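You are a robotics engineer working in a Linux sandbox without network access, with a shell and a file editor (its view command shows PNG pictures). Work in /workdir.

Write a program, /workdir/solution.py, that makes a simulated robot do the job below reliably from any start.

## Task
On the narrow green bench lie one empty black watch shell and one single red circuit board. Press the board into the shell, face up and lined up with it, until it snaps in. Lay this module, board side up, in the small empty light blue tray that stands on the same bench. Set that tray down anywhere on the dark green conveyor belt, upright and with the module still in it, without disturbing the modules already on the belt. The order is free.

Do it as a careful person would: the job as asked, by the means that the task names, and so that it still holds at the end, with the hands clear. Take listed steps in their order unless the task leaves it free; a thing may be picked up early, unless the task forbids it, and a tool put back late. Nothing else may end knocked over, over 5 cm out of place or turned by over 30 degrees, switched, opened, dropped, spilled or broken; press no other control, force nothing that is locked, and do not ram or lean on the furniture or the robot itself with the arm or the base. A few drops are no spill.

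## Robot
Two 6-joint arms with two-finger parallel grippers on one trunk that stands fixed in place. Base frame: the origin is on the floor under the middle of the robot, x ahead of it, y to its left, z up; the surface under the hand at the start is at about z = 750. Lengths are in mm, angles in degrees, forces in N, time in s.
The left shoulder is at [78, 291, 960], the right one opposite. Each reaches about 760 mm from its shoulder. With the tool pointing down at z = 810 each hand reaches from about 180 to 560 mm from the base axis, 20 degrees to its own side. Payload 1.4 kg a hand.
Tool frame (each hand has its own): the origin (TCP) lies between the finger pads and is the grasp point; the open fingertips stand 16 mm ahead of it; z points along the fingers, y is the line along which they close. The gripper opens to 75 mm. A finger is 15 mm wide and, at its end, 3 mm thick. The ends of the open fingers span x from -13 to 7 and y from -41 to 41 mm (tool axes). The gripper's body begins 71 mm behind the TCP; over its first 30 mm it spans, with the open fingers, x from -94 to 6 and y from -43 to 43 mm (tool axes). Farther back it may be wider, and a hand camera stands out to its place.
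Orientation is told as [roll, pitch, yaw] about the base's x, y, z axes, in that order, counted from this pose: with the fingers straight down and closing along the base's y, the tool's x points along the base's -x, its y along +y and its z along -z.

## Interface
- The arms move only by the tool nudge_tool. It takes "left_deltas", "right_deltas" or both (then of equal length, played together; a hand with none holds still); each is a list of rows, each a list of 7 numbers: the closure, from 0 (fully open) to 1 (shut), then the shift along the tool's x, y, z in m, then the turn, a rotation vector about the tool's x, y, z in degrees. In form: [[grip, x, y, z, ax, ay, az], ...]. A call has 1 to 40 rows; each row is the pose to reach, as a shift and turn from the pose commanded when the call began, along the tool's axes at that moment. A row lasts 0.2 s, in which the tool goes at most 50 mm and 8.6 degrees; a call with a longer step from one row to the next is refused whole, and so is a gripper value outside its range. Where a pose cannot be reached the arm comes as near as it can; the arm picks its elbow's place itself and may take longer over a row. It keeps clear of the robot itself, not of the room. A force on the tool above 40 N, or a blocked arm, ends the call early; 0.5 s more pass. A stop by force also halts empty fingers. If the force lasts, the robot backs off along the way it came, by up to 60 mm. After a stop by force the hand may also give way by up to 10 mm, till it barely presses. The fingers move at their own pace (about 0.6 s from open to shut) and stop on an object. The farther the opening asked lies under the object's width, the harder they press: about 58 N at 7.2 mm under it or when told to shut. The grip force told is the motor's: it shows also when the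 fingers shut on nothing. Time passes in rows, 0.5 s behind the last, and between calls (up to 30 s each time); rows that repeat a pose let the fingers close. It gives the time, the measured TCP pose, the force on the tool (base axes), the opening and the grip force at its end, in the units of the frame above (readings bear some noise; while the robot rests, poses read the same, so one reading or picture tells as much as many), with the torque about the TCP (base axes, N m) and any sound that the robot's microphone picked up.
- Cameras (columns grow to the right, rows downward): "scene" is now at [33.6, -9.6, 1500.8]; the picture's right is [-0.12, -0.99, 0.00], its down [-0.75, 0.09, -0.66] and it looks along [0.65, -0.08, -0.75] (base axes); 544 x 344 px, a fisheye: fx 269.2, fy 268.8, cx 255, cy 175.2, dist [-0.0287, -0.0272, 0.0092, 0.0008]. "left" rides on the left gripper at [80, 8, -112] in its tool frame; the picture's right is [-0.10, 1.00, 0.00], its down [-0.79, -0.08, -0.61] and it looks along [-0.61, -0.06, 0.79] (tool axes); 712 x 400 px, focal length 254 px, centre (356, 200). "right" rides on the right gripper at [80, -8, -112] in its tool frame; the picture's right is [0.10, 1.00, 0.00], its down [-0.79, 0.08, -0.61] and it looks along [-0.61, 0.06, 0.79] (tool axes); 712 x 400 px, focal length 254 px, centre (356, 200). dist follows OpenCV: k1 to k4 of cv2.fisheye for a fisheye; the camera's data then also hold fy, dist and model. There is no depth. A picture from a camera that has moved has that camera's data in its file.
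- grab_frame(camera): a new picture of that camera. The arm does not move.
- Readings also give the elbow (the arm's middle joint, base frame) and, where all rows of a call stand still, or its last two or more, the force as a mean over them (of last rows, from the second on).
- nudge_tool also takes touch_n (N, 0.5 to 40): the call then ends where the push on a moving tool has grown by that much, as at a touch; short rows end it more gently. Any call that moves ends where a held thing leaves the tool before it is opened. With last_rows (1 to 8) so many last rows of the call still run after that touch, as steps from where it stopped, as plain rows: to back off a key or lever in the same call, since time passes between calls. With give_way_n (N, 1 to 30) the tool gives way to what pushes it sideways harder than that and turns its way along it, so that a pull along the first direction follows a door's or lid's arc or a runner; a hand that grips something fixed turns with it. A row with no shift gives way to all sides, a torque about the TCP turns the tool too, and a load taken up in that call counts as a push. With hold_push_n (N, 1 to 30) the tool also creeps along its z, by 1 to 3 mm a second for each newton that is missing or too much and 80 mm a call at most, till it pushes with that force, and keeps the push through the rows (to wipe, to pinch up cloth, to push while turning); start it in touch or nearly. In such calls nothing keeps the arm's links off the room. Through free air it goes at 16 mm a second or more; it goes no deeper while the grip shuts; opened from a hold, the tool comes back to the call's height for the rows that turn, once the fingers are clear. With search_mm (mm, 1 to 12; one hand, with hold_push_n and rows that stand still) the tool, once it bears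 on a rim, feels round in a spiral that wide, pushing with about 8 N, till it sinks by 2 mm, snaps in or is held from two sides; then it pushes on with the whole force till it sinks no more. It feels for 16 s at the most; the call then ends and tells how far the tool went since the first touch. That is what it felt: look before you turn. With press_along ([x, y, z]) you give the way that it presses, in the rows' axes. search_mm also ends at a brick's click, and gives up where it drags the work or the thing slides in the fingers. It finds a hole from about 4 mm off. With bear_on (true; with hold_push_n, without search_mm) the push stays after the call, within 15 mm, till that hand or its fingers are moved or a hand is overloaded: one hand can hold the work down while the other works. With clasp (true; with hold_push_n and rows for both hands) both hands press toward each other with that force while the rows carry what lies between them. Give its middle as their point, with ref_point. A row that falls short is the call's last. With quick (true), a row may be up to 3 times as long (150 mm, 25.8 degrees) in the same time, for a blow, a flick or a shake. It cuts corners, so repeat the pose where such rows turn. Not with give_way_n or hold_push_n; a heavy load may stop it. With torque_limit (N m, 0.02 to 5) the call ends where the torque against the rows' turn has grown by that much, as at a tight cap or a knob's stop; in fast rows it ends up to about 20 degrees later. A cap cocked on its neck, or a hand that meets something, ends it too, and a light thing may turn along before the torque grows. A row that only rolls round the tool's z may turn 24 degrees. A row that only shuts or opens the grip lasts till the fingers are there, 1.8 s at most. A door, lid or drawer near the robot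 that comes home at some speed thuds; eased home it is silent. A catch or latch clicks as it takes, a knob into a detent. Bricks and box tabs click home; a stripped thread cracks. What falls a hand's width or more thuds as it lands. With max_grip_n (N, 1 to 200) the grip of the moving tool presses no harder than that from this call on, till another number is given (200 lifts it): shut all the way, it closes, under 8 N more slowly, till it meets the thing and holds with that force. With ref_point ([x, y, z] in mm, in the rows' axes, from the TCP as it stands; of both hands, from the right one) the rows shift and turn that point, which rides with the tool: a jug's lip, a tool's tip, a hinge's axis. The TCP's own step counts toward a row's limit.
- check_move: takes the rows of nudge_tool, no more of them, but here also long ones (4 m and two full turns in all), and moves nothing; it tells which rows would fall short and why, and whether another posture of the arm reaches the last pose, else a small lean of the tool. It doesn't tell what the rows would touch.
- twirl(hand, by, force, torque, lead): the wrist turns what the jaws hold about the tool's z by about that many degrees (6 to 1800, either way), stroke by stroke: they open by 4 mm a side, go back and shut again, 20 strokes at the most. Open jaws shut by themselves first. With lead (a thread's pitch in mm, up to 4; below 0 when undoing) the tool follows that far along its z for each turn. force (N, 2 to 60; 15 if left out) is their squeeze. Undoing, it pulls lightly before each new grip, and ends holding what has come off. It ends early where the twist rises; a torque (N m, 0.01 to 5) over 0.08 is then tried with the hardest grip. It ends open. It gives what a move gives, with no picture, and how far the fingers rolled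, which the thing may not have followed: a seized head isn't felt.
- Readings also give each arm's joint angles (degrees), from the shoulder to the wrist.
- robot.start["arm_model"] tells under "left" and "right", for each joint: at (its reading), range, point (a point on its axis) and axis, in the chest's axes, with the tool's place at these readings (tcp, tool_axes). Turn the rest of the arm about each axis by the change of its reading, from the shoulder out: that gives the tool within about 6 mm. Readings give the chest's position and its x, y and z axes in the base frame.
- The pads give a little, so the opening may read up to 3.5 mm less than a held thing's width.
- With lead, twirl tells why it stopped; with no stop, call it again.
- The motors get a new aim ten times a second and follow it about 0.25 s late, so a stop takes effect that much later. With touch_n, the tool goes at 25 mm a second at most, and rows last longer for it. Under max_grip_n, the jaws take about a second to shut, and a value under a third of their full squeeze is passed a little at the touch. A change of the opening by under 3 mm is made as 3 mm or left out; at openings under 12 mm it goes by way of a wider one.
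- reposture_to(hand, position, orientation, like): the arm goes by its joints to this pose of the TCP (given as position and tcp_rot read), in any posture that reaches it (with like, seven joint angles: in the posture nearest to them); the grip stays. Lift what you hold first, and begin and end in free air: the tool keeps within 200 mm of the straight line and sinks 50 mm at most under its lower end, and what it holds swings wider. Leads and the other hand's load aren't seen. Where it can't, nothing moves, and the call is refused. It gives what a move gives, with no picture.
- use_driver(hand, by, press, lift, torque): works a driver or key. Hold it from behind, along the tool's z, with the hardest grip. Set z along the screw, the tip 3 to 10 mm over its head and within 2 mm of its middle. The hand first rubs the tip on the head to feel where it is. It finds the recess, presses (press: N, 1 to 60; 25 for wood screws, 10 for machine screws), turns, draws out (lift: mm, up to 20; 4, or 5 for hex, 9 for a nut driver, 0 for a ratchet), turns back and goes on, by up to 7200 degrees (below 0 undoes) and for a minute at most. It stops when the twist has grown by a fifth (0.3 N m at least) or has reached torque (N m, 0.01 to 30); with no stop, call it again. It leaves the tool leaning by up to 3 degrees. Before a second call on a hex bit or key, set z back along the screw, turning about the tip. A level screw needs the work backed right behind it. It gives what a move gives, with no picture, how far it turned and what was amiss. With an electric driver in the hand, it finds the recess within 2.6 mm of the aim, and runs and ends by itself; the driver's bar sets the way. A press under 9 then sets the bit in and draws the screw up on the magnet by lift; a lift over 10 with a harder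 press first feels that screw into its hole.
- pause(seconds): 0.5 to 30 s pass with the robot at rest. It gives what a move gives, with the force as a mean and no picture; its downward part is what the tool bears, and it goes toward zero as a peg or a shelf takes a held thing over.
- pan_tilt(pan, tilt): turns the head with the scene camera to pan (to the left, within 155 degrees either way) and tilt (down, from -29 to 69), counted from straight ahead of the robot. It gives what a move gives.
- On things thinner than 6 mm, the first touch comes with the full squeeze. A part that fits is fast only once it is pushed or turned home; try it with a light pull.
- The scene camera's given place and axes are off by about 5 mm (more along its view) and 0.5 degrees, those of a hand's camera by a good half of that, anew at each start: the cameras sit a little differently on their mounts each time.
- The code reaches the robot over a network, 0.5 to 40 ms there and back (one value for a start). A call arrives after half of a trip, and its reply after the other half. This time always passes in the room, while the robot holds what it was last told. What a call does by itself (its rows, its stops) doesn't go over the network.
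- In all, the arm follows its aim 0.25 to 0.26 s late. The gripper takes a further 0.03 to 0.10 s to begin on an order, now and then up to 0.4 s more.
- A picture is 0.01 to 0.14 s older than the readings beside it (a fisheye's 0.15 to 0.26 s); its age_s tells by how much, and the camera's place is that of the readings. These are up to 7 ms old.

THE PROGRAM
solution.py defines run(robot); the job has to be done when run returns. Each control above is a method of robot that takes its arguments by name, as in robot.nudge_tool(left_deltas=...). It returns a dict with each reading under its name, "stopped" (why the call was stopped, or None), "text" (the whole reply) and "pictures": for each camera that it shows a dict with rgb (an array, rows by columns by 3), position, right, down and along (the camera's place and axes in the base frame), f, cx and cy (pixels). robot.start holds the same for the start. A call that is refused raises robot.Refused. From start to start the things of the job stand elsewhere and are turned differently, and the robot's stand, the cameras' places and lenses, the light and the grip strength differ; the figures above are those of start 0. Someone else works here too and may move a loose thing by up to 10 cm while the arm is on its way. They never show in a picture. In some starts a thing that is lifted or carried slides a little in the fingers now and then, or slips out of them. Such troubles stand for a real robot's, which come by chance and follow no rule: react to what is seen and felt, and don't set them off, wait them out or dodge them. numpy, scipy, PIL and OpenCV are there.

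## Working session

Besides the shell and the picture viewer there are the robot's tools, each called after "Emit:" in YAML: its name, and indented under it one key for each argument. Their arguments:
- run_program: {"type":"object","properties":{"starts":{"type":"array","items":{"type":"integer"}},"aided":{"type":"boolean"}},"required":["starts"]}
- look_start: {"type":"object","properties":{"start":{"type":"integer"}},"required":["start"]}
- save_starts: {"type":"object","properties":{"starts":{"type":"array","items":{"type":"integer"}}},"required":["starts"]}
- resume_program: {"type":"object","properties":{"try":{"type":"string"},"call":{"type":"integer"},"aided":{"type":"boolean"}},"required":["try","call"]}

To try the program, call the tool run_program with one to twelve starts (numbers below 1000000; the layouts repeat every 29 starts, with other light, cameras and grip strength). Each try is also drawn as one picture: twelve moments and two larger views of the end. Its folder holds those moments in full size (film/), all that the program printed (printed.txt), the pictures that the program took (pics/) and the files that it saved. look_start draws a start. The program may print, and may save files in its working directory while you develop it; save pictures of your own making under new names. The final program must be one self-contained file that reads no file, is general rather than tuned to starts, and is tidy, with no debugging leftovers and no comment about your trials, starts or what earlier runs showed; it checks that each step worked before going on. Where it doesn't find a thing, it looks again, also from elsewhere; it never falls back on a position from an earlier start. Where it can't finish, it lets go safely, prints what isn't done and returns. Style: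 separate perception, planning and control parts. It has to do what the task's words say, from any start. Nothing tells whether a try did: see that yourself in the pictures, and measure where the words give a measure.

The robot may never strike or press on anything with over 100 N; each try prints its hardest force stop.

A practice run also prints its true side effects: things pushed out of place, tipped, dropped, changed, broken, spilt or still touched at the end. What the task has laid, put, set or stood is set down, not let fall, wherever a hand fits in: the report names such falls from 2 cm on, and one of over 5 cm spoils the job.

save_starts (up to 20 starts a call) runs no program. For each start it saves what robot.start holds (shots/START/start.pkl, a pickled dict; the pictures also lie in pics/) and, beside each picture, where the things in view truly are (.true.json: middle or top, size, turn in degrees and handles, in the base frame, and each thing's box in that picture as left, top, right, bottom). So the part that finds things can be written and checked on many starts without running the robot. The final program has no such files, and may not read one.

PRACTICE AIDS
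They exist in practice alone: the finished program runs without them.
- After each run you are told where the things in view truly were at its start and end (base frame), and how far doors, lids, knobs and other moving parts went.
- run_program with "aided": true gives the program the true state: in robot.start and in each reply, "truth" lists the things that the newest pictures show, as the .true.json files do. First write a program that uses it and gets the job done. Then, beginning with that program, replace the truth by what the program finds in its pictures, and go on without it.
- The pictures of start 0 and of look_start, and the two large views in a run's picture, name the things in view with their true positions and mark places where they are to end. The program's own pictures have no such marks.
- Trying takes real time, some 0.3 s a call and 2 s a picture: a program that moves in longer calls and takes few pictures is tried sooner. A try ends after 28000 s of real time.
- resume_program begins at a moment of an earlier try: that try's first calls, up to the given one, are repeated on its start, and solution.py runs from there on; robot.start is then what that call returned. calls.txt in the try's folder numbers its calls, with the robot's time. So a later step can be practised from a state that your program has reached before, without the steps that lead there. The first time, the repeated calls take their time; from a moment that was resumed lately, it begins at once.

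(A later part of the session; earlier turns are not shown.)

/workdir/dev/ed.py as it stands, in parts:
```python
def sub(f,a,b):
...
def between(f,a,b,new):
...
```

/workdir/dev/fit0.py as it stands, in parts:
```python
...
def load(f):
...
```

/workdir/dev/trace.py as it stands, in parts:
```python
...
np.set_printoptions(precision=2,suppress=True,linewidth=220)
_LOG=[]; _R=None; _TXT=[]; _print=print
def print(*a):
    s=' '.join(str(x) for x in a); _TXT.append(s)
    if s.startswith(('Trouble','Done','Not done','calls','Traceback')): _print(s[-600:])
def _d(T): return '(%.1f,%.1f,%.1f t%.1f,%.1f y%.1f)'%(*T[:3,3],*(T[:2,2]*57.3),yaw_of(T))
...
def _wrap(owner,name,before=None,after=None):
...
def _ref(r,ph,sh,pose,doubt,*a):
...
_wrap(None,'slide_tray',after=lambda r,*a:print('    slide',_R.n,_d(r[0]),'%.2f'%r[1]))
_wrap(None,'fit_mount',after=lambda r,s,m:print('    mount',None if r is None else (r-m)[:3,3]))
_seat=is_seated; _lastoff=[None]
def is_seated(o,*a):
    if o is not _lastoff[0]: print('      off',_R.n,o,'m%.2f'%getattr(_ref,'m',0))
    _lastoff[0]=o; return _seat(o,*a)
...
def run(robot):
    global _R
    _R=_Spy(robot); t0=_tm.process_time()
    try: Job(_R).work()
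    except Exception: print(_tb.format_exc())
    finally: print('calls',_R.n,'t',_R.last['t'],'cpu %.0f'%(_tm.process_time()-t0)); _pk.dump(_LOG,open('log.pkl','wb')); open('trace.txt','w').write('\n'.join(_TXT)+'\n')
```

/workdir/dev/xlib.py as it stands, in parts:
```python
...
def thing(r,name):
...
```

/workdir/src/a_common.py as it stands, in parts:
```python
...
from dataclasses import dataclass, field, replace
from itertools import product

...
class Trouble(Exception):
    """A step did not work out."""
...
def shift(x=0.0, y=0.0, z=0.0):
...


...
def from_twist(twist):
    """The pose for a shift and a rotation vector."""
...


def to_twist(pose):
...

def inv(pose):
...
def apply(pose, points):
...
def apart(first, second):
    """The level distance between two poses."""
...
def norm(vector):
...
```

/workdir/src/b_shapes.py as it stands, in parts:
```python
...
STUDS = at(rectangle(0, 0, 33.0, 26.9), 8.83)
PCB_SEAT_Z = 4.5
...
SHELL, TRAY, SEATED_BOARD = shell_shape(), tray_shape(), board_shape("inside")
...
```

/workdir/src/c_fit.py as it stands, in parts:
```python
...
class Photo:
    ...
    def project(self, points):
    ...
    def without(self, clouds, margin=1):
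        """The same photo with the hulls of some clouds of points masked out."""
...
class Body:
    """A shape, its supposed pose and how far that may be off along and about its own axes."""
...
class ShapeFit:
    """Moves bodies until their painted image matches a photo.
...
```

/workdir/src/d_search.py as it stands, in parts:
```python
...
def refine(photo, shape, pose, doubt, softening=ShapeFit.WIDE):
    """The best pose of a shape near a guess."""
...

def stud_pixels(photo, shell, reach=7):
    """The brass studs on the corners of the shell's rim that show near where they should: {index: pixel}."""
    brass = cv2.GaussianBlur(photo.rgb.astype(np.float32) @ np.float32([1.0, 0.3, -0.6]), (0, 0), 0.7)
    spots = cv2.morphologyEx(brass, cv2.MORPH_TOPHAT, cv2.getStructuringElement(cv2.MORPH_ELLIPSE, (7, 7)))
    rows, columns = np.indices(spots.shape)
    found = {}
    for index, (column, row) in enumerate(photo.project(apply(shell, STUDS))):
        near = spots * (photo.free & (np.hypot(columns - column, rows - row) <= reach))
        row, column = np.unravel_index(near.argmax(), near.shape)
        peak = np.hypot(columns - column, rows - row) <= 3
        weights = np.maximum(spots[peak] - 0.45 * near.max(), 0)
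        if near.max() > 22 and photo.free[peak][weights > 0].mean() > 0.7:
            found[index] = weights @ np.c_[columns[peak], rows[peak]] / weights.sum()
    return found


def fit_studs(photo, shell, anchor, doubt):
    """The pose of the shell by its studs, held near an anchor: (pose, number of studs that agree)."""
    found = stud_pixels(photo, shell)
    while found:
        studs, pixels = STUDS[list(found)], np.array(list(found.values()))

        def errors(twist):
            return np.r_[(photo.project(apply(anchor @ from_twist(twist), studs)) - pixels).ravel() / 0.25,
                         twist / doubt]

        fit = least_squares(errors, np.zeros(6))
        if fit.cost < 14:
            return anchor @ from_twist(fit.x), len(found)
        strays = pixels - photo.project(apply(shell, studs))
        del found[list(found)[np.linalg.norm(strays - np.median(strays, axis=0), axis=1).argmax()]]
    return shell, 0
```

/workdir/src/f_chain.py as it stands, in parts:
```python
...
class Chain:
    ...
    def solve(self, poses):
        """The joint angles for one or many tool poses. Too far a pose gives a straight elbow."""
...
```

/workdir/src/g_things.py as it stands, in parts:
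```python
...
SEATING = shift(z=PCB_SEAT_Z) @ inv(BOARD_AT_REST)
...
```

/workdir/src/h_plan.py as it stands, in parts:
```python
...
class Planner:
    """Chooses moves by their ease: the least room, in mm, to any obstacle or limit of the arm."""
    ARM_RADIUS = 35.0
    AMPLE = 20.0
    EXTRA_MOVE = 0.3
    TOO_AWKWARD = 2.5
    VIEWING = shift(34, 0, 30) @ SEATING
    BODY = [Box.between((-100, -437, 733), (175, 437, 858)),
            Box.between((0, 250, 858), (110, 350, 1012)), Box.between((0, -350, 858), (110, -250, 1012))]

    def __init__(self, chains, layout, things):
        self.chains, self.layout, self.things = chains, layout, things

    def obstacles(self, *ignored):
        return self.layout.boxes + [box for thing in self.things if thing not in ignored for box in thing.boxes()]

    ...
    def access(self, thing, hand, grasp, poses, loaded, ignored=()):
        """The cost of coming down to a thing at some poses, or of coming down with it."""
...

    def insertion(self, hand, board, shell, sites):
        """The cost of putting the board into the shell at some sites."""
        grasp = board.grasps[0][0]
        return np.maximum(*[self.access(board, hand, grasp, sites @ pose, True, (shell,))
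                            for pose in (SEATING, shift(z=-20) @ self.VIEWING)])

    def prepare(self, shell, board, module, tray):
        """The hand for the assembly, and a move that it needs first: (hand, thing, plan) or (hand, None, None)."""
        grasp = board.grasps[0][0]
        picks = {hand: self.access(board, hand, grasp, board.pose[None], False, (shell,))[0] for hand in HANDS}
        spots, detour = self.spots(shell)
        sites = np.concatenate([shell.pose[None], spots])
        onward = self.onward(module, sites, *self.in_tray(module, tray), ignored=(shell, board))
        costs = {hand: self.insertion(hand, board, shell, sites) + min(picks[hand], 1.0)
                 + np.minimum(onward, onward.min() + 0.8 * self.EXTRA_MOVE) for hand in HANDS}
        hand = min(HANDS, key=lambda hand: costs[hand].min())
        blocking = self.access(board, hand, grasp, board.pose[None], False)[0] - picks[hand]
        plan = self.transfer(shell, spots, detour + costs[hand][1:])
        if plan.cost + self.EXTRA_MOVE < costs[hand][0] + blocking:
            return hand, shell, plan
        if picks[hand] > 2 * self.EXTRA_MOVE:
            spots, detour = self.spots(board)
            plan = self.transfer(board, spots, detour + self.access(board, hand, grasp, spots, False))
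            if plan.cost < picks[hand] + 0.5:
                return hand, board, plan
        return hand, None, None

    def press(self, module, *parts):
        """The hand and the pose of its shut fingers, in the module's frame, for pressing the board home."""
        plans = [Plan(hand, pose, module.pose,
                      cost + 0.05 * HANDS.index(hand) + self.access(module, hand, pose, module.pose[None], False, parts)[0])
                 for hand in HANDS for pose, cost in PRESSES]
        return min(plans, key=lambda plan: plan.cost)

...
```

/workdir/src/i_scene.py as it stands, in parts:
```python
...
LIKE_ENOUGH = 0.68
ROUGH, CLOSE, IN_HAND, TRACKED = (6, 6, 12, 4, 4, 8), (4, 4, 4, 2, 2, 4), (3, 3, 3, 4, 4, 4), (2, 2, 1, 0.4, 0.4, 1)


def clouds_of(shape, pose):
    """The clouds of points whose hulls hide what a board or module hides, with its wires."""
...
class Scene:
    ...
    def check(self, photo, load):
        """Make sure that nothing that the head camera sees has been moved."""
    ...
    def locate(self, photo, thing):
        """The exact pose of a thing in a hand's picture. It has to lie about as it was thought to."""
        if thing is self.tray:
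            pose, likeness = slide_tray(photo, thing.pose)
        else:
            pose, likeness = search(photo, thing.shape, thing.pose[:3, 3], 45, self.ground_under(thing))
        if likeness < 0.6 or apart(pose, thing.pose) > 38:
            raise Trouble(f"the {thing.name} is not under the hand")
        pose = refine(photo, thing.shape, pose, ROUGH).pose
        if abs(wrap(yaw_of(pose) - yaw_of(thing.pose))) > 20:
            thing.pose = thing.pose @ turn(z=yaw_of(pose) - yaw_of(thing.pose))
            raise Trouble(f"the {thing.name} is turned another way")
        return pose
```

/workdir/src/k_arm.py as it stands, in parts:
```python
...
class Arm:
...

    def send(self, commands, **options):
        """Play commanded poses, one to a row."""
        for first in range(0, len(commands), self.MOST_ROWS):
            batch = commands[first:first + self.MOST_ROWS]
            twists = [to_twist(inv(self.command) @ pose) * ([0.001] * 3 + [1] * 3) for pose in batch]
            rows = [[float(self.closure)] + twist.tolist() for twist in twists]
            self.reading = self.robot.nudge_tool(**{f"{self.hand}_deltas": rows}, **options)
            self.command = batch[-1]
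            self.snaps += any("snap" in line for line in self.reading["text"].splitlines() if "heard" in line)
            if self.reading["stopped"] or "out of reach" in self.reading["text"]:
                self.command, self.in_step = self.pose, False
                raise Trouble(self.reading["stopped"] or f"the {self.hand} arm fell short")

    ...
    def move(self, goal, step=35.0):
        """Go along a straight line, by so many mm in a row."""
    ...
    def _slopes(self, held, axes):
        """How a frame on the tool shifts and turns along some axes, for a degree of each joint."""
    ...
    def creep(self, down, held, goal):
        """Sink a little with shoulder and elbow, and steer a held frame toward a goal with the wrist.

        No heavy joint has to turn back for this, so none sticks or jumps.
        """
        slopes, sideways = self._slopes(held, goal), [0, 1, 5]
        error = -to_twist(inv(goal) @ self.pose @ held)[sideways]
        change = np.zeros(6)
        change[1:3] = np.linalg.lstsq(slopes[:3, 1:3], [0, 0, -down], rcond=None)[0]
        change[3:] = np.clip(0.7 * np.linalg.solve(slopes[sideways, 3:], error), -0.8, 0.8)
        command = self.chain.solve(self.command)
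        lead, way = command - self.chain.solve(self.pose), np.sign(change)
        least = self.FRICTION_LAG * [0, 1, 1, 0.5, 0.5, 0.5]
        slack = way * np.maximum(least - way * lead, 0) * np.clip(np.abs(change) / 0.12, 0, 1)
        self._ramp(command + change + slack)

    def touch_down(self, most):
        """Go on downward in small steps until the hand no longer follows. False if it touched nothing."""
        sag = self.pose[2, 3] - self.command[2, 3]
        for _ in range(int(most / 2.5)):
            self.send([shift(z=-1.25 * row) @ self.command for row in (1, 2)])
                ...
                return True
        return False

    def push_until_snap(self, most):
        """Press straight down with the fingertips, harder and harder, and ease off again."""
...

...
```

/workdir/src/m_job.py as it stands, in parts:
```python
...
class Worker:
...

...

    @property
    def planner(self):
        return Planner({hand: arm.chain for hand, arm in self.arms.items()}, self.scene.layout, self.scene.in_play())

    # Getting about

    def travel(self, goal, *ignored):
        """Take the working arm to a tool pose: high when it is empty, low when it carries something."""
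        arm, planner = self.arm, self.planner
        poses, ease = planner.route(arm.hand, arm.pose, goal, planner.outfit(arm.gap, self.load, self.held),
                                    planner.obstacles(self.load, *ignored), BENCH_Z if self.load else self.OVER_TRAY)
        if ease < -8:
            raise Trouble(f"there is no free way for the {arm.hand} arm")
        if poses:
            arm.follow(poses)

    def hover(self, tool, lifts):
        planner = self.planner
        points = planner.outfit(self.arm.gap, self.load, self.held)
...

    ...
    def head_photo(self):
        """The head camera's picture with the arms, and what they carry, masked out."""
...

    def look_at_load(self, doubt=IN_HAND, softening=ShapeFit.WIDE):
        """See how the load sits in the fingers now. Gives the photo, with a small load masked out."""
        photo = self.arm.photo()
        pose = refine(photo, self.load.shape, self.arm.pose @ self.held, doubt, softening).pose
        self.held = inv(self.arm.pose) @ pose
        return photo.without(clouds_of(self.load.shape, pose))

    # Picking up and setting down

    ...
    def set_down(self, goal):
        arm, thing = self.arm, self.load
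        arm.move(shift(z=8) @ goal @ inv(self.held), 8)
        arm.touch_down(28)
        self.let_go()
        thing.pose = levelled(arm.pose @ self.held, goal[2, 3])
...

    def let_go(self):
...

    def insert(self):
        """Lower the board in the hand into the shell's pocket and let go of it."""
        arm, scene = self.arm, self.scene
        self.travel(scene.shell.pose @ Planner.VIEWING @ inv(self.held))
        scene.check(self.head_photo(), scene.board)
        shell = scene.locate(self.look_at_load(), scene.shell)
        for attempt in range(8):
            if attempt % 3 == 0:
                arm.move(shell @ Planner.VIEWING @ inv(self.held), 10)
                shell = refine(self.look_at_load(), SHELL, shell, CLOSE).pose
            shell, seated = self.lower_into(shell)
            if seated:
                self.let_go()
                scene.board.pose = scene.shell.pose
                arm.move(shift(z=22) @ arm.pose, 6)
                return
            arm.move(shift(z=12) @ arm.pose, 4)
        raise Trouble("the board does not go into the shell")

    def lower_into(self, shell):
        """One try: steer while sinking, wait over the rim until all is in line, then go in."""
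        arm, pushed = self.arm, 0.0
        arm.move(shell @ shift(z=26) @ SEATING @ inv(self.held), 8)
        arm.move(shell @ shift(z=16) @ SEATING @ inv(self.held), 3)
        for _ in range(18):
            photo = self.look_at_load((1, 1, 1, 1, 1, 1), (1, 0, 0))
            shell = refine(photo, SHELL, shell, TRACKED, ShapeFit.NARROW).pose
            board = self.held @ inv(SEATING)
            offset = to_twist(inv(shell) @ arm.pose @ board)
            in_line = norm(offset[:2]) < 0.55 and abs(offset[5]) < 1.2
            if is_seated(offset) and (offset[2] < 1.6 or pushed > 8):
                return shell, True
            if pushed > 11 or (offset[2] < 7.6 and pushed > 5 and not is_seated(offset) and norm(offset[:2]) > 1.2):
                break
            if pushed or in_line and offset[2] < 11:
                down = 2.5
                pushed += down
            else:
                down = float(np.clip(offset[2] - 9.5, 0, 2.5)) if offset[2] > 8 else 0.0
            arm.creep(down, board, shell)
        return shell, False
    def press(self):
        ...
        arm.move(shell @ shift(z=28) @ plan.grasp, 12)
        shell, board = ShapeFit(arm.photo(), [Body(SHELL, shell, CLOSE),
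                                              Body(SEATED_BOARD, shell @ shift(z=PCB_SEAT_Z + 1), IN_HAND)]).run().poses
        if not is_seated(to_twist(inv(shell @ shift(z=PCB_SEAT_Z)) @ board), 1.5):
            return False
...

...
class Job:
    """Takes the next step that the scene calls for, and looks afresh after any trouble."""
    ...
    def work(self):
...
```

View /workdir/pics/o.png

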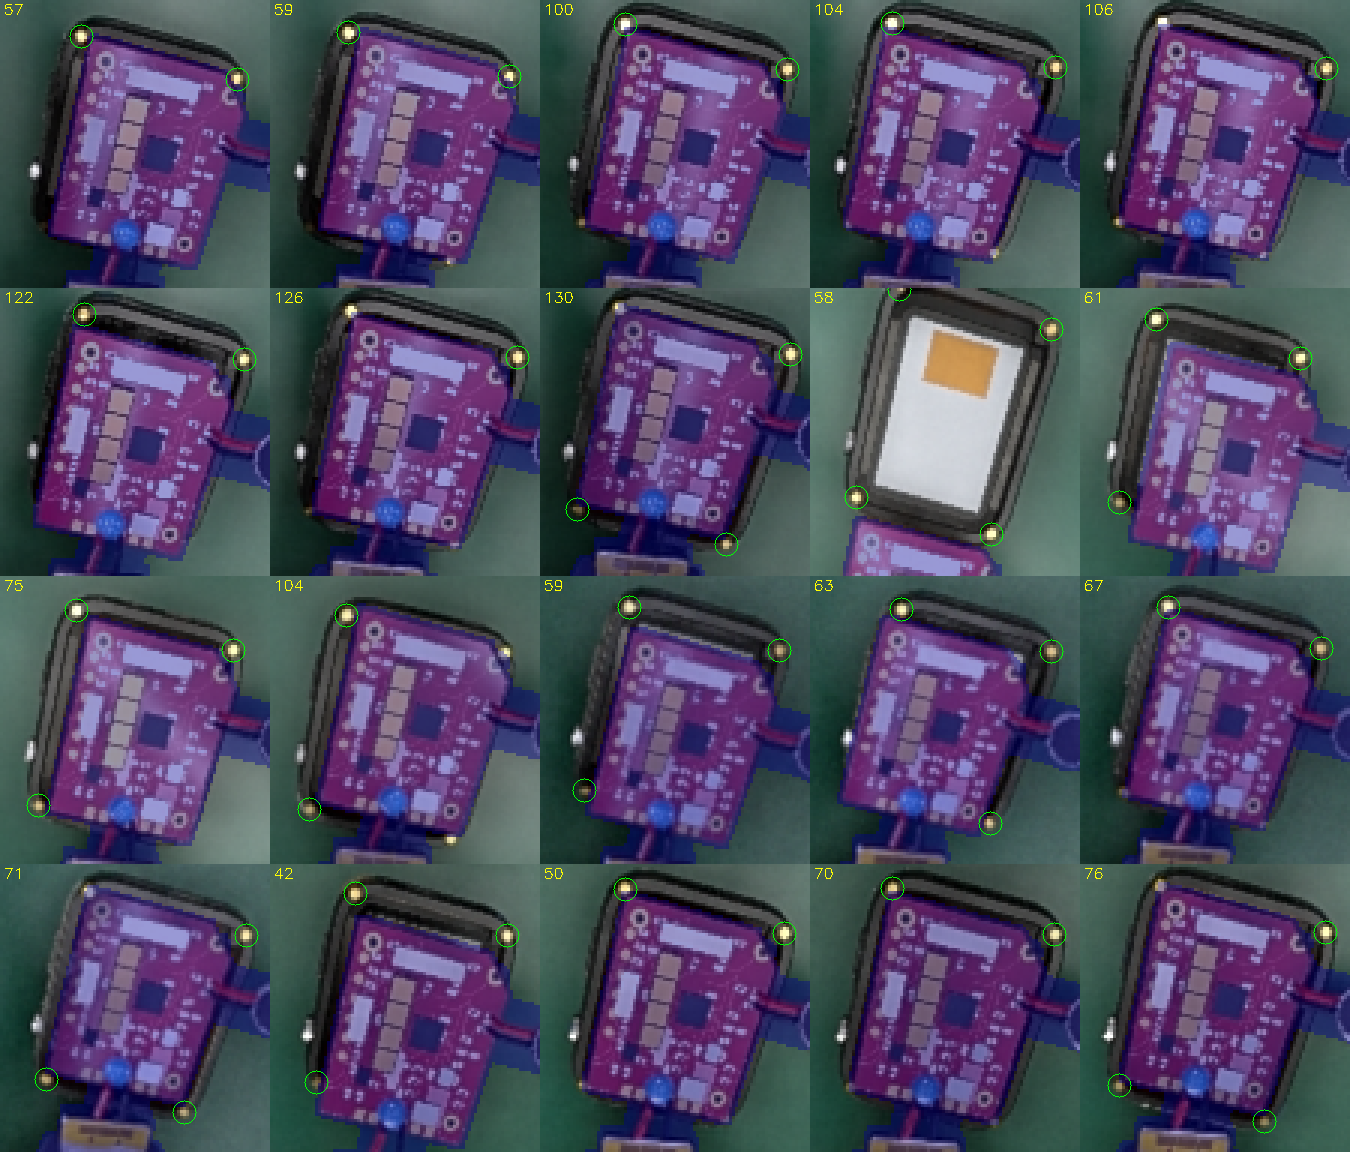

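```bash
cd /workdir && python3 - <<'E'
exec(open('/workdir/dev/ed.py').read())
between('d_search.py','def stud_pixels',None,'''def stud_pixels(photo, shell, reach=7):
    """The brass studs on the corners of the shell's rim that show near where they should: {index: pixel}."""
    brass = cv2.GaussianBlur(photo.rgb.astype(np.float32) @ np.float32([0, 1, -0.3]), (0, 0), 0.7)
    spots = cv2.morphologyEx(brass, cv2.MORPH_TOPHAT, cv2.getStructuringElement(cv2.MORPH_ELLIPSE, (7, 7)))
    rows, columns = np.indices(spots.shape)
    free, found = photo.free & np.pad(np.ones(np.array(spots.shape) - 6, bool), 3), {}
    for index, (column, row) in enumerate(photo.project(apply(shell, STUDS))):
        near = spots * (free & (np.hypot(columns - column, rows - row) <= reach))
        row, column = np.unravel_index(near.argmax(), near.shape)
        peak = np.hypot(columns - column, rows - row) <= 3
        weights = np.maximum(spots[peak] - 0.45 * near.max(), 0)
        if near.max() > 16 and free[peak][weights > 0].mean() > 0.85:
            found[index] = weights @ np.c_[columns[peak], rows[peak]] / weights.sum()
    return found


def fit_studs(photo, shell, doubt):
    """The pose of the shell near a guess, by its studs: (pose, number of studs that agree on it)."""
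    found = stud_pixels(photo, shell)

    def fit(indices):
        pixels = np.array([found[index] for index in indices])
        return least_squares(lambda twist: np.r_[
            (photo.project(apply(shell @ from_twist(twist), STUDS[list(indices)])) - pixels).ravel() / 0.25,
            twist / doubt], np.zeros(6))

    for count in range(len(found), 0, -1):
        best = min(map(fit, combinations(found, count)), key=lambda result: result.cost)
        if best.cost < 3 * count:
            return shell @ from_twist(best.x), count
    return shell, 0
''')
sub('a_common.py','import product','import combinations, product')
sub('h_plan.py','    VIEWING = shift(34, 0, 30) @ SEATING\n','    VIEWINGS = np.array([shift(0, y, 28) @ SEATING for y in (46, -60)])\n')
between('h_plan.py','    def insertion(self','    def prepare','''    def viewings(self, hand, board, shell, sites):
        """For either side of the shell at some sites, the cost of holding the board there to see the shell."""
        return np.array([self.access(board, hand, board.grasps[0][0], shift(z=-20) @ sites @ pose, True, (shell,))
                         for pose in self.VIEWINGS]) * [[1.0], [1.2]]

    def insertion(self, hand, board, shell, sites):
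        """The cost of putting the board into the shell at some sites."""
        return np.maximum(self.access(board, hand, board.grasps[0][0], sites @ SEATING, True, (shell,)),
                          self.viewings(hand, board, shell, sites).min(0))

''')
between('k_arm.py','    def send(self','            twists =','''    def send(self, commands, **options):
        """Play commanded poses, one to a row, with more rows where a step is too long for one."""
        steps = []
        for first, last in zip([self.command, *commands], commands):
            twist = to_twist(inv(first) @ last)
            count = int(max(norm(twist[:3]) / 46, norm(twist[3:]) / 8.2)) + 1
            steps += [first @ from_twist(twist * row / count) for row in range(1, count + 1)]
        for first in range(0, len(steps), self.MOST_ROWS):
            batch = steps[first:first + self.MOST_ROWS]
''')
sub('k_arm.py','''        slopes, sideways = self._slopes(held, goal), [0, 1, 5]
        error = -to_twist(inv(goal) @ self.pose @ held)[sideways]
        change = np.zeros(6)
        change[1:3] = np.linalg.lstsq(slopes[:3, 1:3], [0, 0, -down], rcond=None)[0]
        change[3:] = np.clip(0.7 * np.linalg.solve(slopes[sideways, 3:], error), -0.8, 0.8)
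''','''        sideways, change = [0, 1, 5], np.zeros(6)
        error = -to_twist(inv(goal) @ self.pose @ held)[sideways]
        change[1:3] = np.linalg.lstsq(self._slopes(held, np.eye(4))[:3, 1:3], [0, 0, -down], rcond=None)[0]
        change[3:] = np.clip(0.7 * np.linalg.solve(self._slopes(held, goal)[sideways, 3:], error), -0.8, 0.8)
''')
between('k_arm.py','    def touch_down','    def push_until','''    @property
    def held_up(self):
        """How far the hand stays above its command."""
        return self.pose[2, 3] - self.command[2, 3]

    def touch_down(self, most):
        """Go on downward in small steps until the hand no longer follows. False if it touched nothing."""
        self.move(shift(z=-2) @ self.pose)
        heights = [self.pose[2, 3]]
        for _ in range(int(most / 2.5) + 3):
            self.send([shift(z=-1.25 * row) @ self.command for row in (1, 2)])
            heights.append(self.pose[2, 3])
            if len(heights) > 3 and heights[-4] - heights[-1] < 2.0:
                self.send([shift(z=4) @ self.command])
                return True
        return False

''')
between('m_job.py','    def look_at_load','    # Picking up','''    def look_at_load(self, doubt=IN_HAND, softening=ShapeFit.WIDE):
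        """See how the load sits in the fingers now. Gives the photo, with a small load masked out."""
        photo = self.arm.photo()
        pose = refine(photo, self.load.shape, self.arm.pose @ self.held, doubt, softening).pose
        self.held = inv(self.arm.pose) @ pose
        return photo.without(clouds_of(self.load.shape, pose), 0)

''')
sub('m_job.py','''        arm.move(shift(z=8) @ goal @ inv(self.held), 8)
        arm.touch_down(28)
''','''        arm.move(shift(z=12) @ goal @ inv(self.held), 6)
        arm.touch_down(34)
''')
between('m_job.py','    def insert(self','    def press(self','''    def insert(self):
        """Lower the board in the hand into the shell's pocket and let go of it."""
        arm, scene = self.arm, self.scene
        side = self.planner.viewings(arm.hand, scene.board, scene.shell, scene.shell.pose[None]).argmin()
        viewing = Planner.VIEWINGS[side]
        self.travel(scene.shell.pose @ viewing @ inv(self.held))
        scene.check(self.head_photo(), scene.board)
        shell = scene.locate(self.look_at_load(), scene.shell)
        for attempt in range(9):
            if attempt % 3 == 0:
                arm.move(shell @ viewing @ inv(self.held), 10)
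                photo = self.look_at_load()
                shell, _ = fit_studs(photo, refine(photo, SHELL, shell, CLOSE).pose, CLOSE)
            shell, seated = self.lower_into(shell)
            if seated:
                self.let_go()
                scene.board.pose = scene.shell.pose
                arm.move(shift(z=22) @ arm.pose, 6)
                return
            arm.move(shift(z=14) @ arm.pose, 4)
        raise Trouble("the board does not go into the shell")

    def track(self, shell):
        """The shell's pose now, with the board over it, and the board's twist away from its seat."""
        photo = self.look_at_load(SNUG, (1, 0, 0))
        pose, studs = fit_studs(photo, shell, TRACKED)
        if studs < 2:
            pose = refine(photo, SHELL, pose, (2, 2, 0.2, 0.1, 0.1, 1), ShapeFit.NARROW).pose
        return pose, to_twist(inv(pose) @ self.arm.pose @ self.held @ inv(SEATING))

    def lower_into(self, shell):
        """One try: steer while sinking, wait over the rim until all is in line, then go in."""
        arm = self.arm
        arm.move(shell @ shift(z=26) @ SEATING @ inv(self.held), 8)
        arm.move(shell @ shift(z=16) @ SEATING @ inv(self.held), 3)
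        free, pushed = arm.held_up, 0.0
        for _ in range(18):
            shell, offset = self.track(shell)
            height, sideways = offset[2], norm(offset[:2])
            if is_seated(offset) and (height < 1.6 or pushed > 8):
                return shell, True
            if pushed > 11 or arm.held_up - free > 9 or (pushed and height > 4.5 and sideways > 1.15):
                break
            if pushed or height < 4.5 or (height < 10 and sideways < 0.55 and abs(offset[5]) < 1.2):
                down = 2.5
                pushed += down
            elif height < 7 and sideways > 1.15:
                break
            else:
                down = float(np.clip(height - 9.0, 0, 2.5))
            arm.creep(down, self.held @ inv(SEATING), shell)
        return shell, False

''')
sub('m_job.py','''        shell, board = ShapeFit(arm.photo(), [Body(SHELL, shell, CLOSE),
                                              Body(SEATED_BOARD, shell @ shift(z=PCB_SEAT_Z + 1), IN_HAND)]).run().poses
''','''        photo = arm.photo()
        shell, board = ShapeFit(photo, [Body(SHELL, shell, CLOSE),
                                        Body(SEATED_BOARD, shell @ shift(z=PCB_SEAT_Z + 1), IN_HAND)]).run().poses
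        shell, _ = fit_studs(photo.without(clouds_of(SEATED_BOARD, board), 0), shell, (2, 2, 3, 1, 1, 2))
''')
sub('i_scene.py','''ROUGH, CLOSE, IN_HAND, TRACKED = (6, 6, 12, 4, 4, 8), (4, 4, 4, 2, 2, 4), (3, 3, 3, 4, 4, 4), (2, 2, 1, 0.4, 0.4, 1)
''','''ROUGH, CLOSE, TRACKED = (6, 6, 12, 4, 4, 8), (4, 4, 4, 2, 2, 4), (2, 2, 1, 0.2, 0.2, 1)
IN_HAND, SNUG = (3, 3, 3, 4, 4, 4), (1, 1, 1, 1, 1, 1)
''')
sub('i_scene.py','if likeness < 0.6 or apart(pose, thing.pose) > 38:','if likeness < 0.55 or apart(pose, thing.pose) > 38:')
sub('/workdir/dev/trace.py',"_wrap(None,'fit_mount'","def _st(r,ph,sh,d):\n    _ref.m=r[1]\n    if d!=TRACKED: print('    studs',_R.n,r[1],to_twist(inv(sh)@r[0]).round(1))\n_wrap(None,'fit_studs',after=_st)\n_wrap(None,'fit_mount'")
sub('/workdir/dev/trace.py',"'m%.2f'%getattr(_ref,'m',0))","'n%.2g'%getattr(_ref,'m',0),'up%.1f'%_W[0].arm.held_up)")
sub('/workdir/dev/trace.py',"    try: Job(_R).work()","    try: j=Job(_R); _W[:]=[j.worker]; j.work()")
sub('/workdir/dev/trace.py',"_LOG=[];","_W=[]; _LOG=[];")
sub('/workdir/dev/trace.py',"    if s.startswith(('Trouble','Done','Not done','calls','Traceback')): _print(s[-600:])","    if s.startswith(('Trouble','Done','Not done','calls','Traceback')) and _TXT.count(s)<3: _print(s[-600:])")
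E
./mk.sh
```

```text
(no output)
```

Emit:
run_program:
  starts: [3,14,2,1]
  aided: true

```text
start 3: the program ran to its end; ended at 166 s after 155 calls; force stops 0; side effects: none; picture: runs/020_start3/film.png
truly, at the start (base frame, mm): wet-glued watch module middle [471.0, -196.0, 755.0], turned 157.0 degrees; small light blue tray top [400.0, 25.0, 754.0], turned 144.0 degrees; small light blue tray middle [400.0, 25.0, 774.0], turned 144.0 degrees; green conveyor belt middle [716.0, -50.0, 711.0], turned 90.0 degrees; red circuit board middle [279.0, -454.0, 794.0], turned -158.0 degrees; red circuit board middle [284.0, -543.0, 796.0], turned 111.0 degrees; red circuit board middle [303.0, -476.0, 786.0], turned -60.0 degrees; red circuit board middle [299.0, -533.0, 786.0], turned 137.0 degrees; red circuit board middle [285.0, -439.0, 786.0], turned 68.0 degrees; red circuit board middle [305.0, -470.0, 789.0], turned 23.0 degrees; red circuit board middle [269.0, -569.0, 781.0], turned -176.0 degrees; red circuit board middle [302.0, -462.0, 783.0], turned -45.0 degrees; red circuit board middle [298.0, -529.0, 780.0], turned 11.0 degrees; red circuit board middle [301.0, -486.0, 775.0], turned -57.0 degrees; red circuit board middle [324.0, -436.0, 792.0], turned 118.0 degrees; red circuit board middle [276.0, -570.0, 776.0], turned -163.0 degrees
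truly, at the end (base frame, mm): wet-glued watch module middle [630.0, -78.0, 755.0], turned 99.0 degrees; small light blue tray top [624.0, -62.0, 750.0], turned 100.0 degrees; small light blue tray middle [624.0, -62.0, 770.0], turned 100.0 degrees; green conveyor belt middle [716.0, -50.0, 711.0], turned 90.0 degrees; red circuit board middle [279.0, -454.0, 794.0], turned -158.0 degrees; red circuit board middle [285.0, -439.0, 786.0], turned 68.0 degrees; red circuit board middle [284.0, -543.0, 796.0], turned 111.0 degrees; red circuit board middle [303.0, -476.0, 786.0], turned -60.0 degrees; red circuit board middle [305.0, -470.0, 789.0], turned 23.0 degrees; red circuit board middle [302.0, -462.0, 783.0], turned -45.0 degrees; red circuit board middle [293.0, -428.0, 779.0], turned 26.0 degrees; red circuit board middle [324.0, -436.0, 792.0], turned 118.0 degrees; red circuit board middle [299.0, -533.0, 786.0], turned 137.0 degrees; red circuit board middle [301.0, -486.0, 775.0], turned -57.0 degrees; red circuit board middle [269.0, -569.0, 781.0], turned -176.0 degrees; red circuit board middle [298.0, -529.0, 780.0], turned 11.0 degrees
Done: the tray stands on the belt with the module in it.
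calls 155 t 166.4 cpu 20

start 14: the program ran to its end; ended at 209 s after 198 calls; force stops 0; side effects: none; picture: runs/020_start14/film.png
truly, at the start (base frame, mm): wet-glued watch module middle [478.0, -65.0, 755.0], turned -14.0 degrees; small light blue tray top [371.0, 214.0, 754.0], turned 69.0 degrees; small light blue tray middle [371.0, 214.0, 774.0], turned 69.0 degrees; green conveyor belt middle [715.0, 0.0, 711.0], turned 90.0 degrees; red circuit board middle [284.0, -493.0, 796.0], turned 111.0 degrees; red circuit board middle [299.0, -483.0, 786.0], turned 137.0 degrees; red circuit board middle [279.0, -404.0, 794.0], turned -158.0 degrees; red circuit board middle [303.0, -426.0, 786.0], turned -60.0 degrees; red circuit board middle [269.0, -519.0, 781.0], turned -176.0 degrees; red circuit board middle [299.0, -479.0, 780.0], turned 11.0 degrees; red circuit board middle [305.0, -420.0, 789.0], turned 23.0 degrees; red circuit board middle [276.0, -520.0, 776.0], turned -163.0 degrees; red circuit board middle [313.0, -521.0, 788.0], turned -104.0 degrees; red circuit board middle [302.0, -412.0, 783.0], turned -45.0 degrees; red circuit board middle [301.0, -435.0, 775.0], turned -57.0 degrees; red circuit board middle [285.0, -389.0, 786.0], turned 68.0 degrees
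truly, at the end (base frame, mm): wet-glued watch module middle [625.0, 4.0, 755.0], turned 88.0 degrees; small light blue tray top [626.0, 29.0, 750.0], turned 84.0 degrees; small light blue tray middle [626.0, 29.0, 770.0], turned 84.0 degrees; green conveyor belt middle [715.0, 0.0, 711.0], turned 90.0 degrees; red circuit board middle [284.0, -493.0, 796.0], turned 111.0 degrees; red circuit board middle [269.0, -519.0, 781.0], turned -176.0 degrees; red circuit board middle [279.0, -404.0, 794.0], turned -158.0 degrees; red circuit board middle [276.0, -520.0, 776.0], turned -163.0 degrees; red circuit board middle [299.0, -483.0, 786.0], turned 137.0 degrees; red circuit board middle [299.0, -479.0, 780.0], turned 11.0 degrees; red circuit board middle [303.0, -426.0, 786.0], turned -60.0 degrees; red circuit board middle [285.0, -389.0, 786.0], turned 68.0 degrees; red circuit board middle [305.0, -420.0, 789.0], turned 23.0 degrees; red circuit board middle [302.0, -412.0, 783.0], turned -45.0 degrees; red circuit board middle [313.0, -521.0, 788.0], turned -104.0 degrees; red circuit board middle [286.0, -527.0, 779.0], turned -76.0 degrees
Done: the tray stands on the belt with the module in it.
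calls 198 t 209.1 cpu 22

start 2: the program ran to its end; ended at 184 s after 170 calls; force stops 0; side effects: none; picture: runs/020_start2/film.png
truly, at the start (base frame, mm): wet-glued watch module middle [314.0, -89.0, 755.0], turned -4.0 degrees; small light blue tray top [381.0, 60.0, 754.0], turned -100.0 degrees; small light blue tray middle [381.0, 60.0, 774.0], turned -100.0 degrees; green conveyor belt middle [716.0, 0.0, 711.0], turned 90.0 degrees; wet-glued red circuit board middle [412.0, -127.0, 754.0], turned 90.0 degrees; red circuit board middle [324.0, -386.0, 792.0], turned 118.0 degrees; red circuit board middle [285.0, -389.0, 786.0], turned 68.0 degrees; red circuit board middle [293.0, -378.0, 779.0], turned 26.0 degrees; red circuit board middle [279.0, -404.0, 794.0], turned -158.0 degrees; red circuit board middle [360.0, -397.0, 786.0], turned 84.0 degrees; red circuit board middle [382.0, -396.0, 782.0], turned 158.0 degrees; red circuit board middle [305.0, -420.0, 789.0], turned 23.0 degrees; red circuit board middle [302.0, -412.0, 783.0], turned -45.0 degrees; red circuit board middle [303.0, -426.0, 786.0], turned -60.0 degrees; red circuit board middle [399.0, -413.0, 801.0], turned 38.0 degrees; red circuit board middle [387.0, -418.0, 785.0], turned -24.0 degrees
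truly, at the end (base frame, mm): wet-glued watch module middle [630.0, 62.0, 755.0], turned -89.0 degrees; small light blue tray top [635.0, 67.0, 750.0], turned -89.0 degrees; small light blue tray middle [635.0, 67.0, 770.0], turned -89.0 degrees; green conveyor belt middle [716.0, 0.0, 711.0], turned 90.0 degrees; red circuit board middle [284.0, -493.0, 796.0], turned 111.0 degrees; red circuit board middle [269.0, -519.0, 781.0], turned -176.0 degrees; red circuit board middle [279.0, -404.0, 794.0], turned -158.0 degrees; red circuit board middle [299.0, -483.0, 786.0], turned 137.0 degrees; red circuit board middle [276.0, -520.0, 776.0], turned -163.0 degrees; red circuit board middle [298.0, -479.0, 780.0], turned 11.0 degrees; red circuit board middle [303.0, -426.0, 786.0], turned -60.0 degrees; red circuit board middle [285.0, -389.0, 786.0], turned 68.0 degrees; red circuit board middle [305.0, -420.0, 789.0], turned 23.0 degrees; red circuit board middle [302.0, -412.0, 783.0], turned -45.0 degrees; red circuit board middle [313.0, -522.0, 788.0], turned -104.0 degrees; red circuit board middle [301.0, -436.0, 775.0], turned -57.0 degrees
Done: the tray stands on the belt with the module in it.
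calls 170 t 184.4 cpu 20

start 1: the program ran to its end; ended at 209 s after 181 calls; force stops 0; side effects: none; picture: runs/020_start1/film.png
truly, at the start (base frame, mm): wet-glued watch module middle [283.0, -3.0, 755.0], turned -101.0 degrees; small light blue tray top [341.0, 160.0, 754.0], turned -172.0 degrees; small light blue tray middle [341.0, 160.0, 774.0], turned -172.0 degrees; green conveyor belt middle [716.0, 0.0, 711.0], turned 90.0 degrees; wet-glued red circuit board middle [412.0, -127.0, 754.0], turned 90.0 degrees; red circuit board middle [324.0, -386.0, 792.0], turned 118.0 degrees; red circuit board middle [285.0, -389.0, 786.0], turned 68.0 degrees; red circuit board middle [293.0, -378.0, 779.0], turned 26.0 degrees; red circuit board middle [360.0, -397.0, 786.0], turned 84.0 degrees; red circuit board middle [382.0, -396.0, 782.0], turned 158.0 degrees; red circuit board middle [279.0, -404.0, 794.0], turned -158.0 degrees; red circuit board middle [305.0, -420.0, 789.0], turned 23.0 degrees; red circuit board middle [302.0, -412.0, 783.0], turned -45.0 degrees; red circuit board middle [303.0, -426.0, 786.0], turned -60.0 degrees; red circuit board middle [399.0, -413.0, 801.0], turned 38.0 degrees; red circuit board middle [387.0, -418.0, 785.0], turned -24.0 degrees
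truly, at the end (base frame, mm): wet-glued watch module middle [656.0, 86.0, 755.0], turned -127.0 degrees; small light blue tray top [646.0, 64.0, 750.0], turned 53.0 degrees; small light blue tray middle [646.0, 64.0, 770.0], turned 53.0 degrees; green conveyor belt middle [716.0, 0.0, 711.0], turned 90.0 degrees; red circuit board middle [284.0, -493.0, 796.0], turned 111.0 degrees; red circuit board middle [279.0, -404.0, 794.0], turned -158.0 degrees; red circuit board middle [269.0, -519.0, 781.0], turned -176.0 degrees; red circuit board middle [299.0, -483.0, 786.0], turned 137.0 degrees; red circuit board middle [276.0, -520.0, 776.0], turned -163.0 degrees; red circuit board middle [285.0, -389.0, 786.0], turned 68.0 degrees; red circuit board middle [303.0, -426.0, 786.0], turned -60.0 degrees; red circuit board middle [305.0, -420.0, 789.0], turned 23.0 degrees; red circuit board middle [298.0, -479.0, 780.0], turned 11.0 degrees; red circuit board middle [302.0, -412.0, 783.0], turned -45.0 degrees; red circuit board middle [301.0, -436.0, 775.0], turned -57.0 degrees; red circuit board middle [313.0, -522.0, 788.0], turned -104.0 degrees
Done: the tray stands on the belt with the module in it.
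calls 181 t 208.6 cpu 21
```

```bash
cd /workdir && cat > q.sh <<'E'
#!/bin/bash
# q.sh PREFIX [pattern] : key lines of all starts of a run
for d in /workdir/runs/$1*; do echo "== $(basename $d)"; grep -E "${2:-off|touch|studs|Trouble|route|!!|mount|lower_into|not holding}" $d/trace.txt | grep -v "heard: snap" | sed 's/  */ /g' | cut -c1-${3:-130}; done
E
chmod +x q.sh; ./q.sh 020
```

```text
== 020_start1
 mount [ 4.2 1.1 -4.45]
 touch True 13.9 [-2.1, 1.5, 3.7]
 mount [-0.48 -1.77 2.29]
 studs 71 4 [-0. 0.2 -0.5 1. 0.2 -0. ]
>> 71 t84 lower_into 
 off 74 [-0.37 0.96 14.07 0.46 -2.82 -1.08] n1 up6.0
 off 76 [ 2.87 4.35 11.92 1.28 -3.18 -1.36] n1 up3.1
 off 78 [ 3.63 0.87 10.6 0.57 -2.59 -0.98] n1 up2.8
 off 80 [ 4.26 0.65 10.74 0.44 -1.9 1.84] n3 up2.6
 off 82 [ 2.25 -0.11 11.45 -0.06 -1.46 1.43] n3 up3.2
 off 84 [ 0.03 0.51 9.09 -0.32 -0.84 0.71] n3 up2.6
 off 86 [-0.32 0.5 6.91 -1.09 -0.77 0.1 ] n3 up3.1
 off 88 [-0.22 -0.41 4.75 -2.41 -0.89 -0.25] n2 up3.8
 off 90 [ 0.03 -0.11 3.27 -2.67 -0.88 0.02] n4 up4.8
 off 92 [ 0.01 -0.06 3.13 -2.81 -0.88 0.06] n4 up7.1
 studs 100 3 [-0.2 -0.1 -0.1 -0.1 0.1 -0.3]
 off 100 [-0.42 0.05 2.79 0.6 1.33 0.77] n3 up5.2
 touch True 8.4 [0.0, -1.5, 3.7]
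 touch True 11.8 [-1.0, 0.6, 3.0]
 route left (342.2,114.6,825.0 t-19.9,10.8 y-165.2) 17 e7
 route left (615.0,91.5,810.6 t19.9,8.1 y55.1) 43 e-0
 touch True 2.8 [-4.1, 0.7, 2.1]
 route left (200.0,460.0,960.0 t0.0,0.0 y-150.0) 35 e5
== 020_start14
 mount [-1.71 -2.28 3.14]
 route right (469.9,-66.5,801.0 t0.0,0.0 y-110.0) 14 e7
 route right (317.5,-58.3,792.2 t0.4,-0.3 y-60.0) 9 e3
 touch True 16.4 [0.2, -1.4, 3.9]
 studs 61 4 [ 0.3 0.4 -0.7 0.6 -0.6 -0.1]
>> 61 t63 lower_into 
 off 64 [-1.68 0.97 14.65 0.18 0.05 -0.24] n1 up4.1
 off 66 [ 1.34 -0.37 10.75 -0.39 -0.03 -0.95] n1 up1.5
 off 68 [2.44 3.91 8.45 0.58 0.12 0.39] n3 up1.8
 off 70 [ 0.84 1.78 8.43 -0.29 0.54 0.04] n3 up1.5
 off 72 [ 0.22 0.04 9.09 -1.14 0.71 -0.07] n2 up1.7
 off 74 [ 0.95 0.05 5.97 -1.05 0.92 -0.23] n2 up2.2
 off 76 [ 0.95 0.17 6.17 -0.82 1.28 -0.01] n2 up5.1
 off 78 [ 0.93 0.17 6.28 -0.67 1.8 0.15] n2 up6.9
 off 80 [ 0.9 0.26 6.17 -0.77 1.97 -0.06] n2 up6.9
 off 82 [ 0.81 0.39 6.33 -0.91 2.77 0.1 ] n3 up8.0
>> 83 t85 lower_into 
 off 86 [ 0.65 -0.49 16.75 -0.56 0. -0.53] n2 up4.9
 off 88 [-0.36 -0.67 14.75 -0.47 0.41 -0.51] n2 up3.3
 off 90 [ 1.77 0.67 10.52 -0.12 0.3 0.09] n3 up1.8
 off 92 [ 0.88 -0.62 9.38 -0.18 0.66 -0.16] n2 up2.8
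 off 94 [ 1.49 -0.23 8.72 0.14 0.59 -0.03] n2 up2.6
 off 96 [-0.64 0.44 9.1 0.33 1.43 0.31] n3 up2.5
 off 98 [-0.26 -0.65 8.05 -0.15 1.18 -0.02] n2 up2.2
 off 100 [0.3 0.27 5.57 0.1 1.52 0.2 ] n3 up1.5
 off 102 [-0.09 0.29 3.78 0.77 0.81 -0.14] n4 up2.6
 off 104 [0.02 0.15 1.89 1.47 0.73 0.19] n3 up3.5
 off 106 [-0.03 0.07 1.11 1.53 0.72 0.2 ] n3 up5.4
 studs 114 2 [-0.3 0. 0.5 -0.1 -0.1 -0. ]
 off 114 [-0.72 -0.35 3.15 -0.08 1.11 -0.55] n2 up5.7
 touch True 7.9 [-0.8, -0.1, 3.3]
 mount [-4.8 0.85 3.85]
 touch True 8.0 [-1.4, 0.4, 3.9]
 route left (200.0,460.0,960.0 t0.0,0.0 y-150.0) 15 e5
 touch True 1.0 [-0.5, -0.9, 1.7]
 route left (200.0,460.0,960.0 t0.0,0.0 y-150.0) 28 e11
== 020_start2
 mount [-0.86 0.84 4.65]
 studs 31 4 [ 0.1 0.3 -0.4 0.9 0.3 -0. ]
>> 31 t37 lower_into 
 off 34 [ 1.02 1.58 14.71 0.2 -0.08 -0.48] n3 up2.9
 off 36 [-0.4 0.76 12.37 -0.17 0.47 -0.04] n3 up2.2
 off 38 [ 0.21 0.43 9.64 -0.53 0.68 0.06] n3 up2.7
 off 40 [ 0.27 0.46 7.37 -0.64 0.97 0.13] n3 up2.6
 off 42 [-0.32 -0.04 5.78 -0.9 1.13 -0.05] n2 up3.4
 off 44 [ 0.1 -0.04 2.62 -1.07 1.16 -0.05] n4 up3.4
 off 46 [ 0.01 -0.05 2.88 -1.43 1.58 -0.12] n4 up6.0
 studs 54 3 [-0.1 -0. -0.1 -0.2 0.3 -0.2]
 off 54 [-0.61 -0.13 3.1 0.08 0.93 0.04] n3 up4.4
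 touch True 7.4 [0.3, 0.2, 5.0]
 touch True 13.6 [-2.0, -1.0, 3.9]
 touch True 13.4 [-1.9, -0.6, 3.4]
 mount [ 1.51 2.91 -1.1 ]
 route left (338.7,71.4,861.0 t10.8,-19.9 y-104.8) 20 e9
 route left (587.5,60.5,812.6 t14.1,-18.0 y-94.9) 12 e9
 touch True 11.8 [1.5, -1.4, 2.4]
 route left (200.0,460.0,960.0 t0.0,0.0 y-150.0) 27 e10
== 020_start3
 mount [-3.88 1.44 2.96]
 route right (470.6,-188.6,825.0 t0.0,0.0 y-110.0) 14 e12
 touch True 10.2 [-0.6, -0.3, 4.5]
 studs 59 4 [ 0.1 -0. -0.3 0.2 -0. 0.1]
>> 59 t63 lower_into 
 off 62 [-1.17 0.49 13.78 -0.12 0.37 0.2 ] n2 up2.6
 off 64 [-1.33 1.89 9.78 0.37 0.31 -0.03] n2 up1.8
 off 66 [ 0.29 0.11 8.16 0.34 0.05 -0.11] n2 up2.1
 off 68 [ 0.39 0.02 5.22 0.58 0.06 -0.15] n2 up2.0
 off 70 [-0.19 -0.07 2.14 0.44 -0.31 0.28] n3 up2.6
 off 72 [-0.25 -0.28 1.67 1.21 0. 0.23] n3 up4.9
 off 74 [-0.16 -0.22 1.61 1.57 0.07 0. ] n3 up6.9
 studs 82 4 [-0.6 -0.1 1.1 0.6 -0.4 -0. ]
 off 82 [ 0.6 -0. 0.62 0.53 -0.32 -0.91] n4 up4.2
 touch True 7.6 [0.7, -0.5, 4.0]
 touch True 7.4 [0.2, 1.7, 0.4]
 route right (200.0,-460.0,960.0 t0.0,-0.0 y150.0) 34 e13
 touch True 2.2 [-3.8, -1.2, 2.0]
 route right (200.0,-460.0,960.0 t0.0,-0.0 y150.0) 24 e8
```

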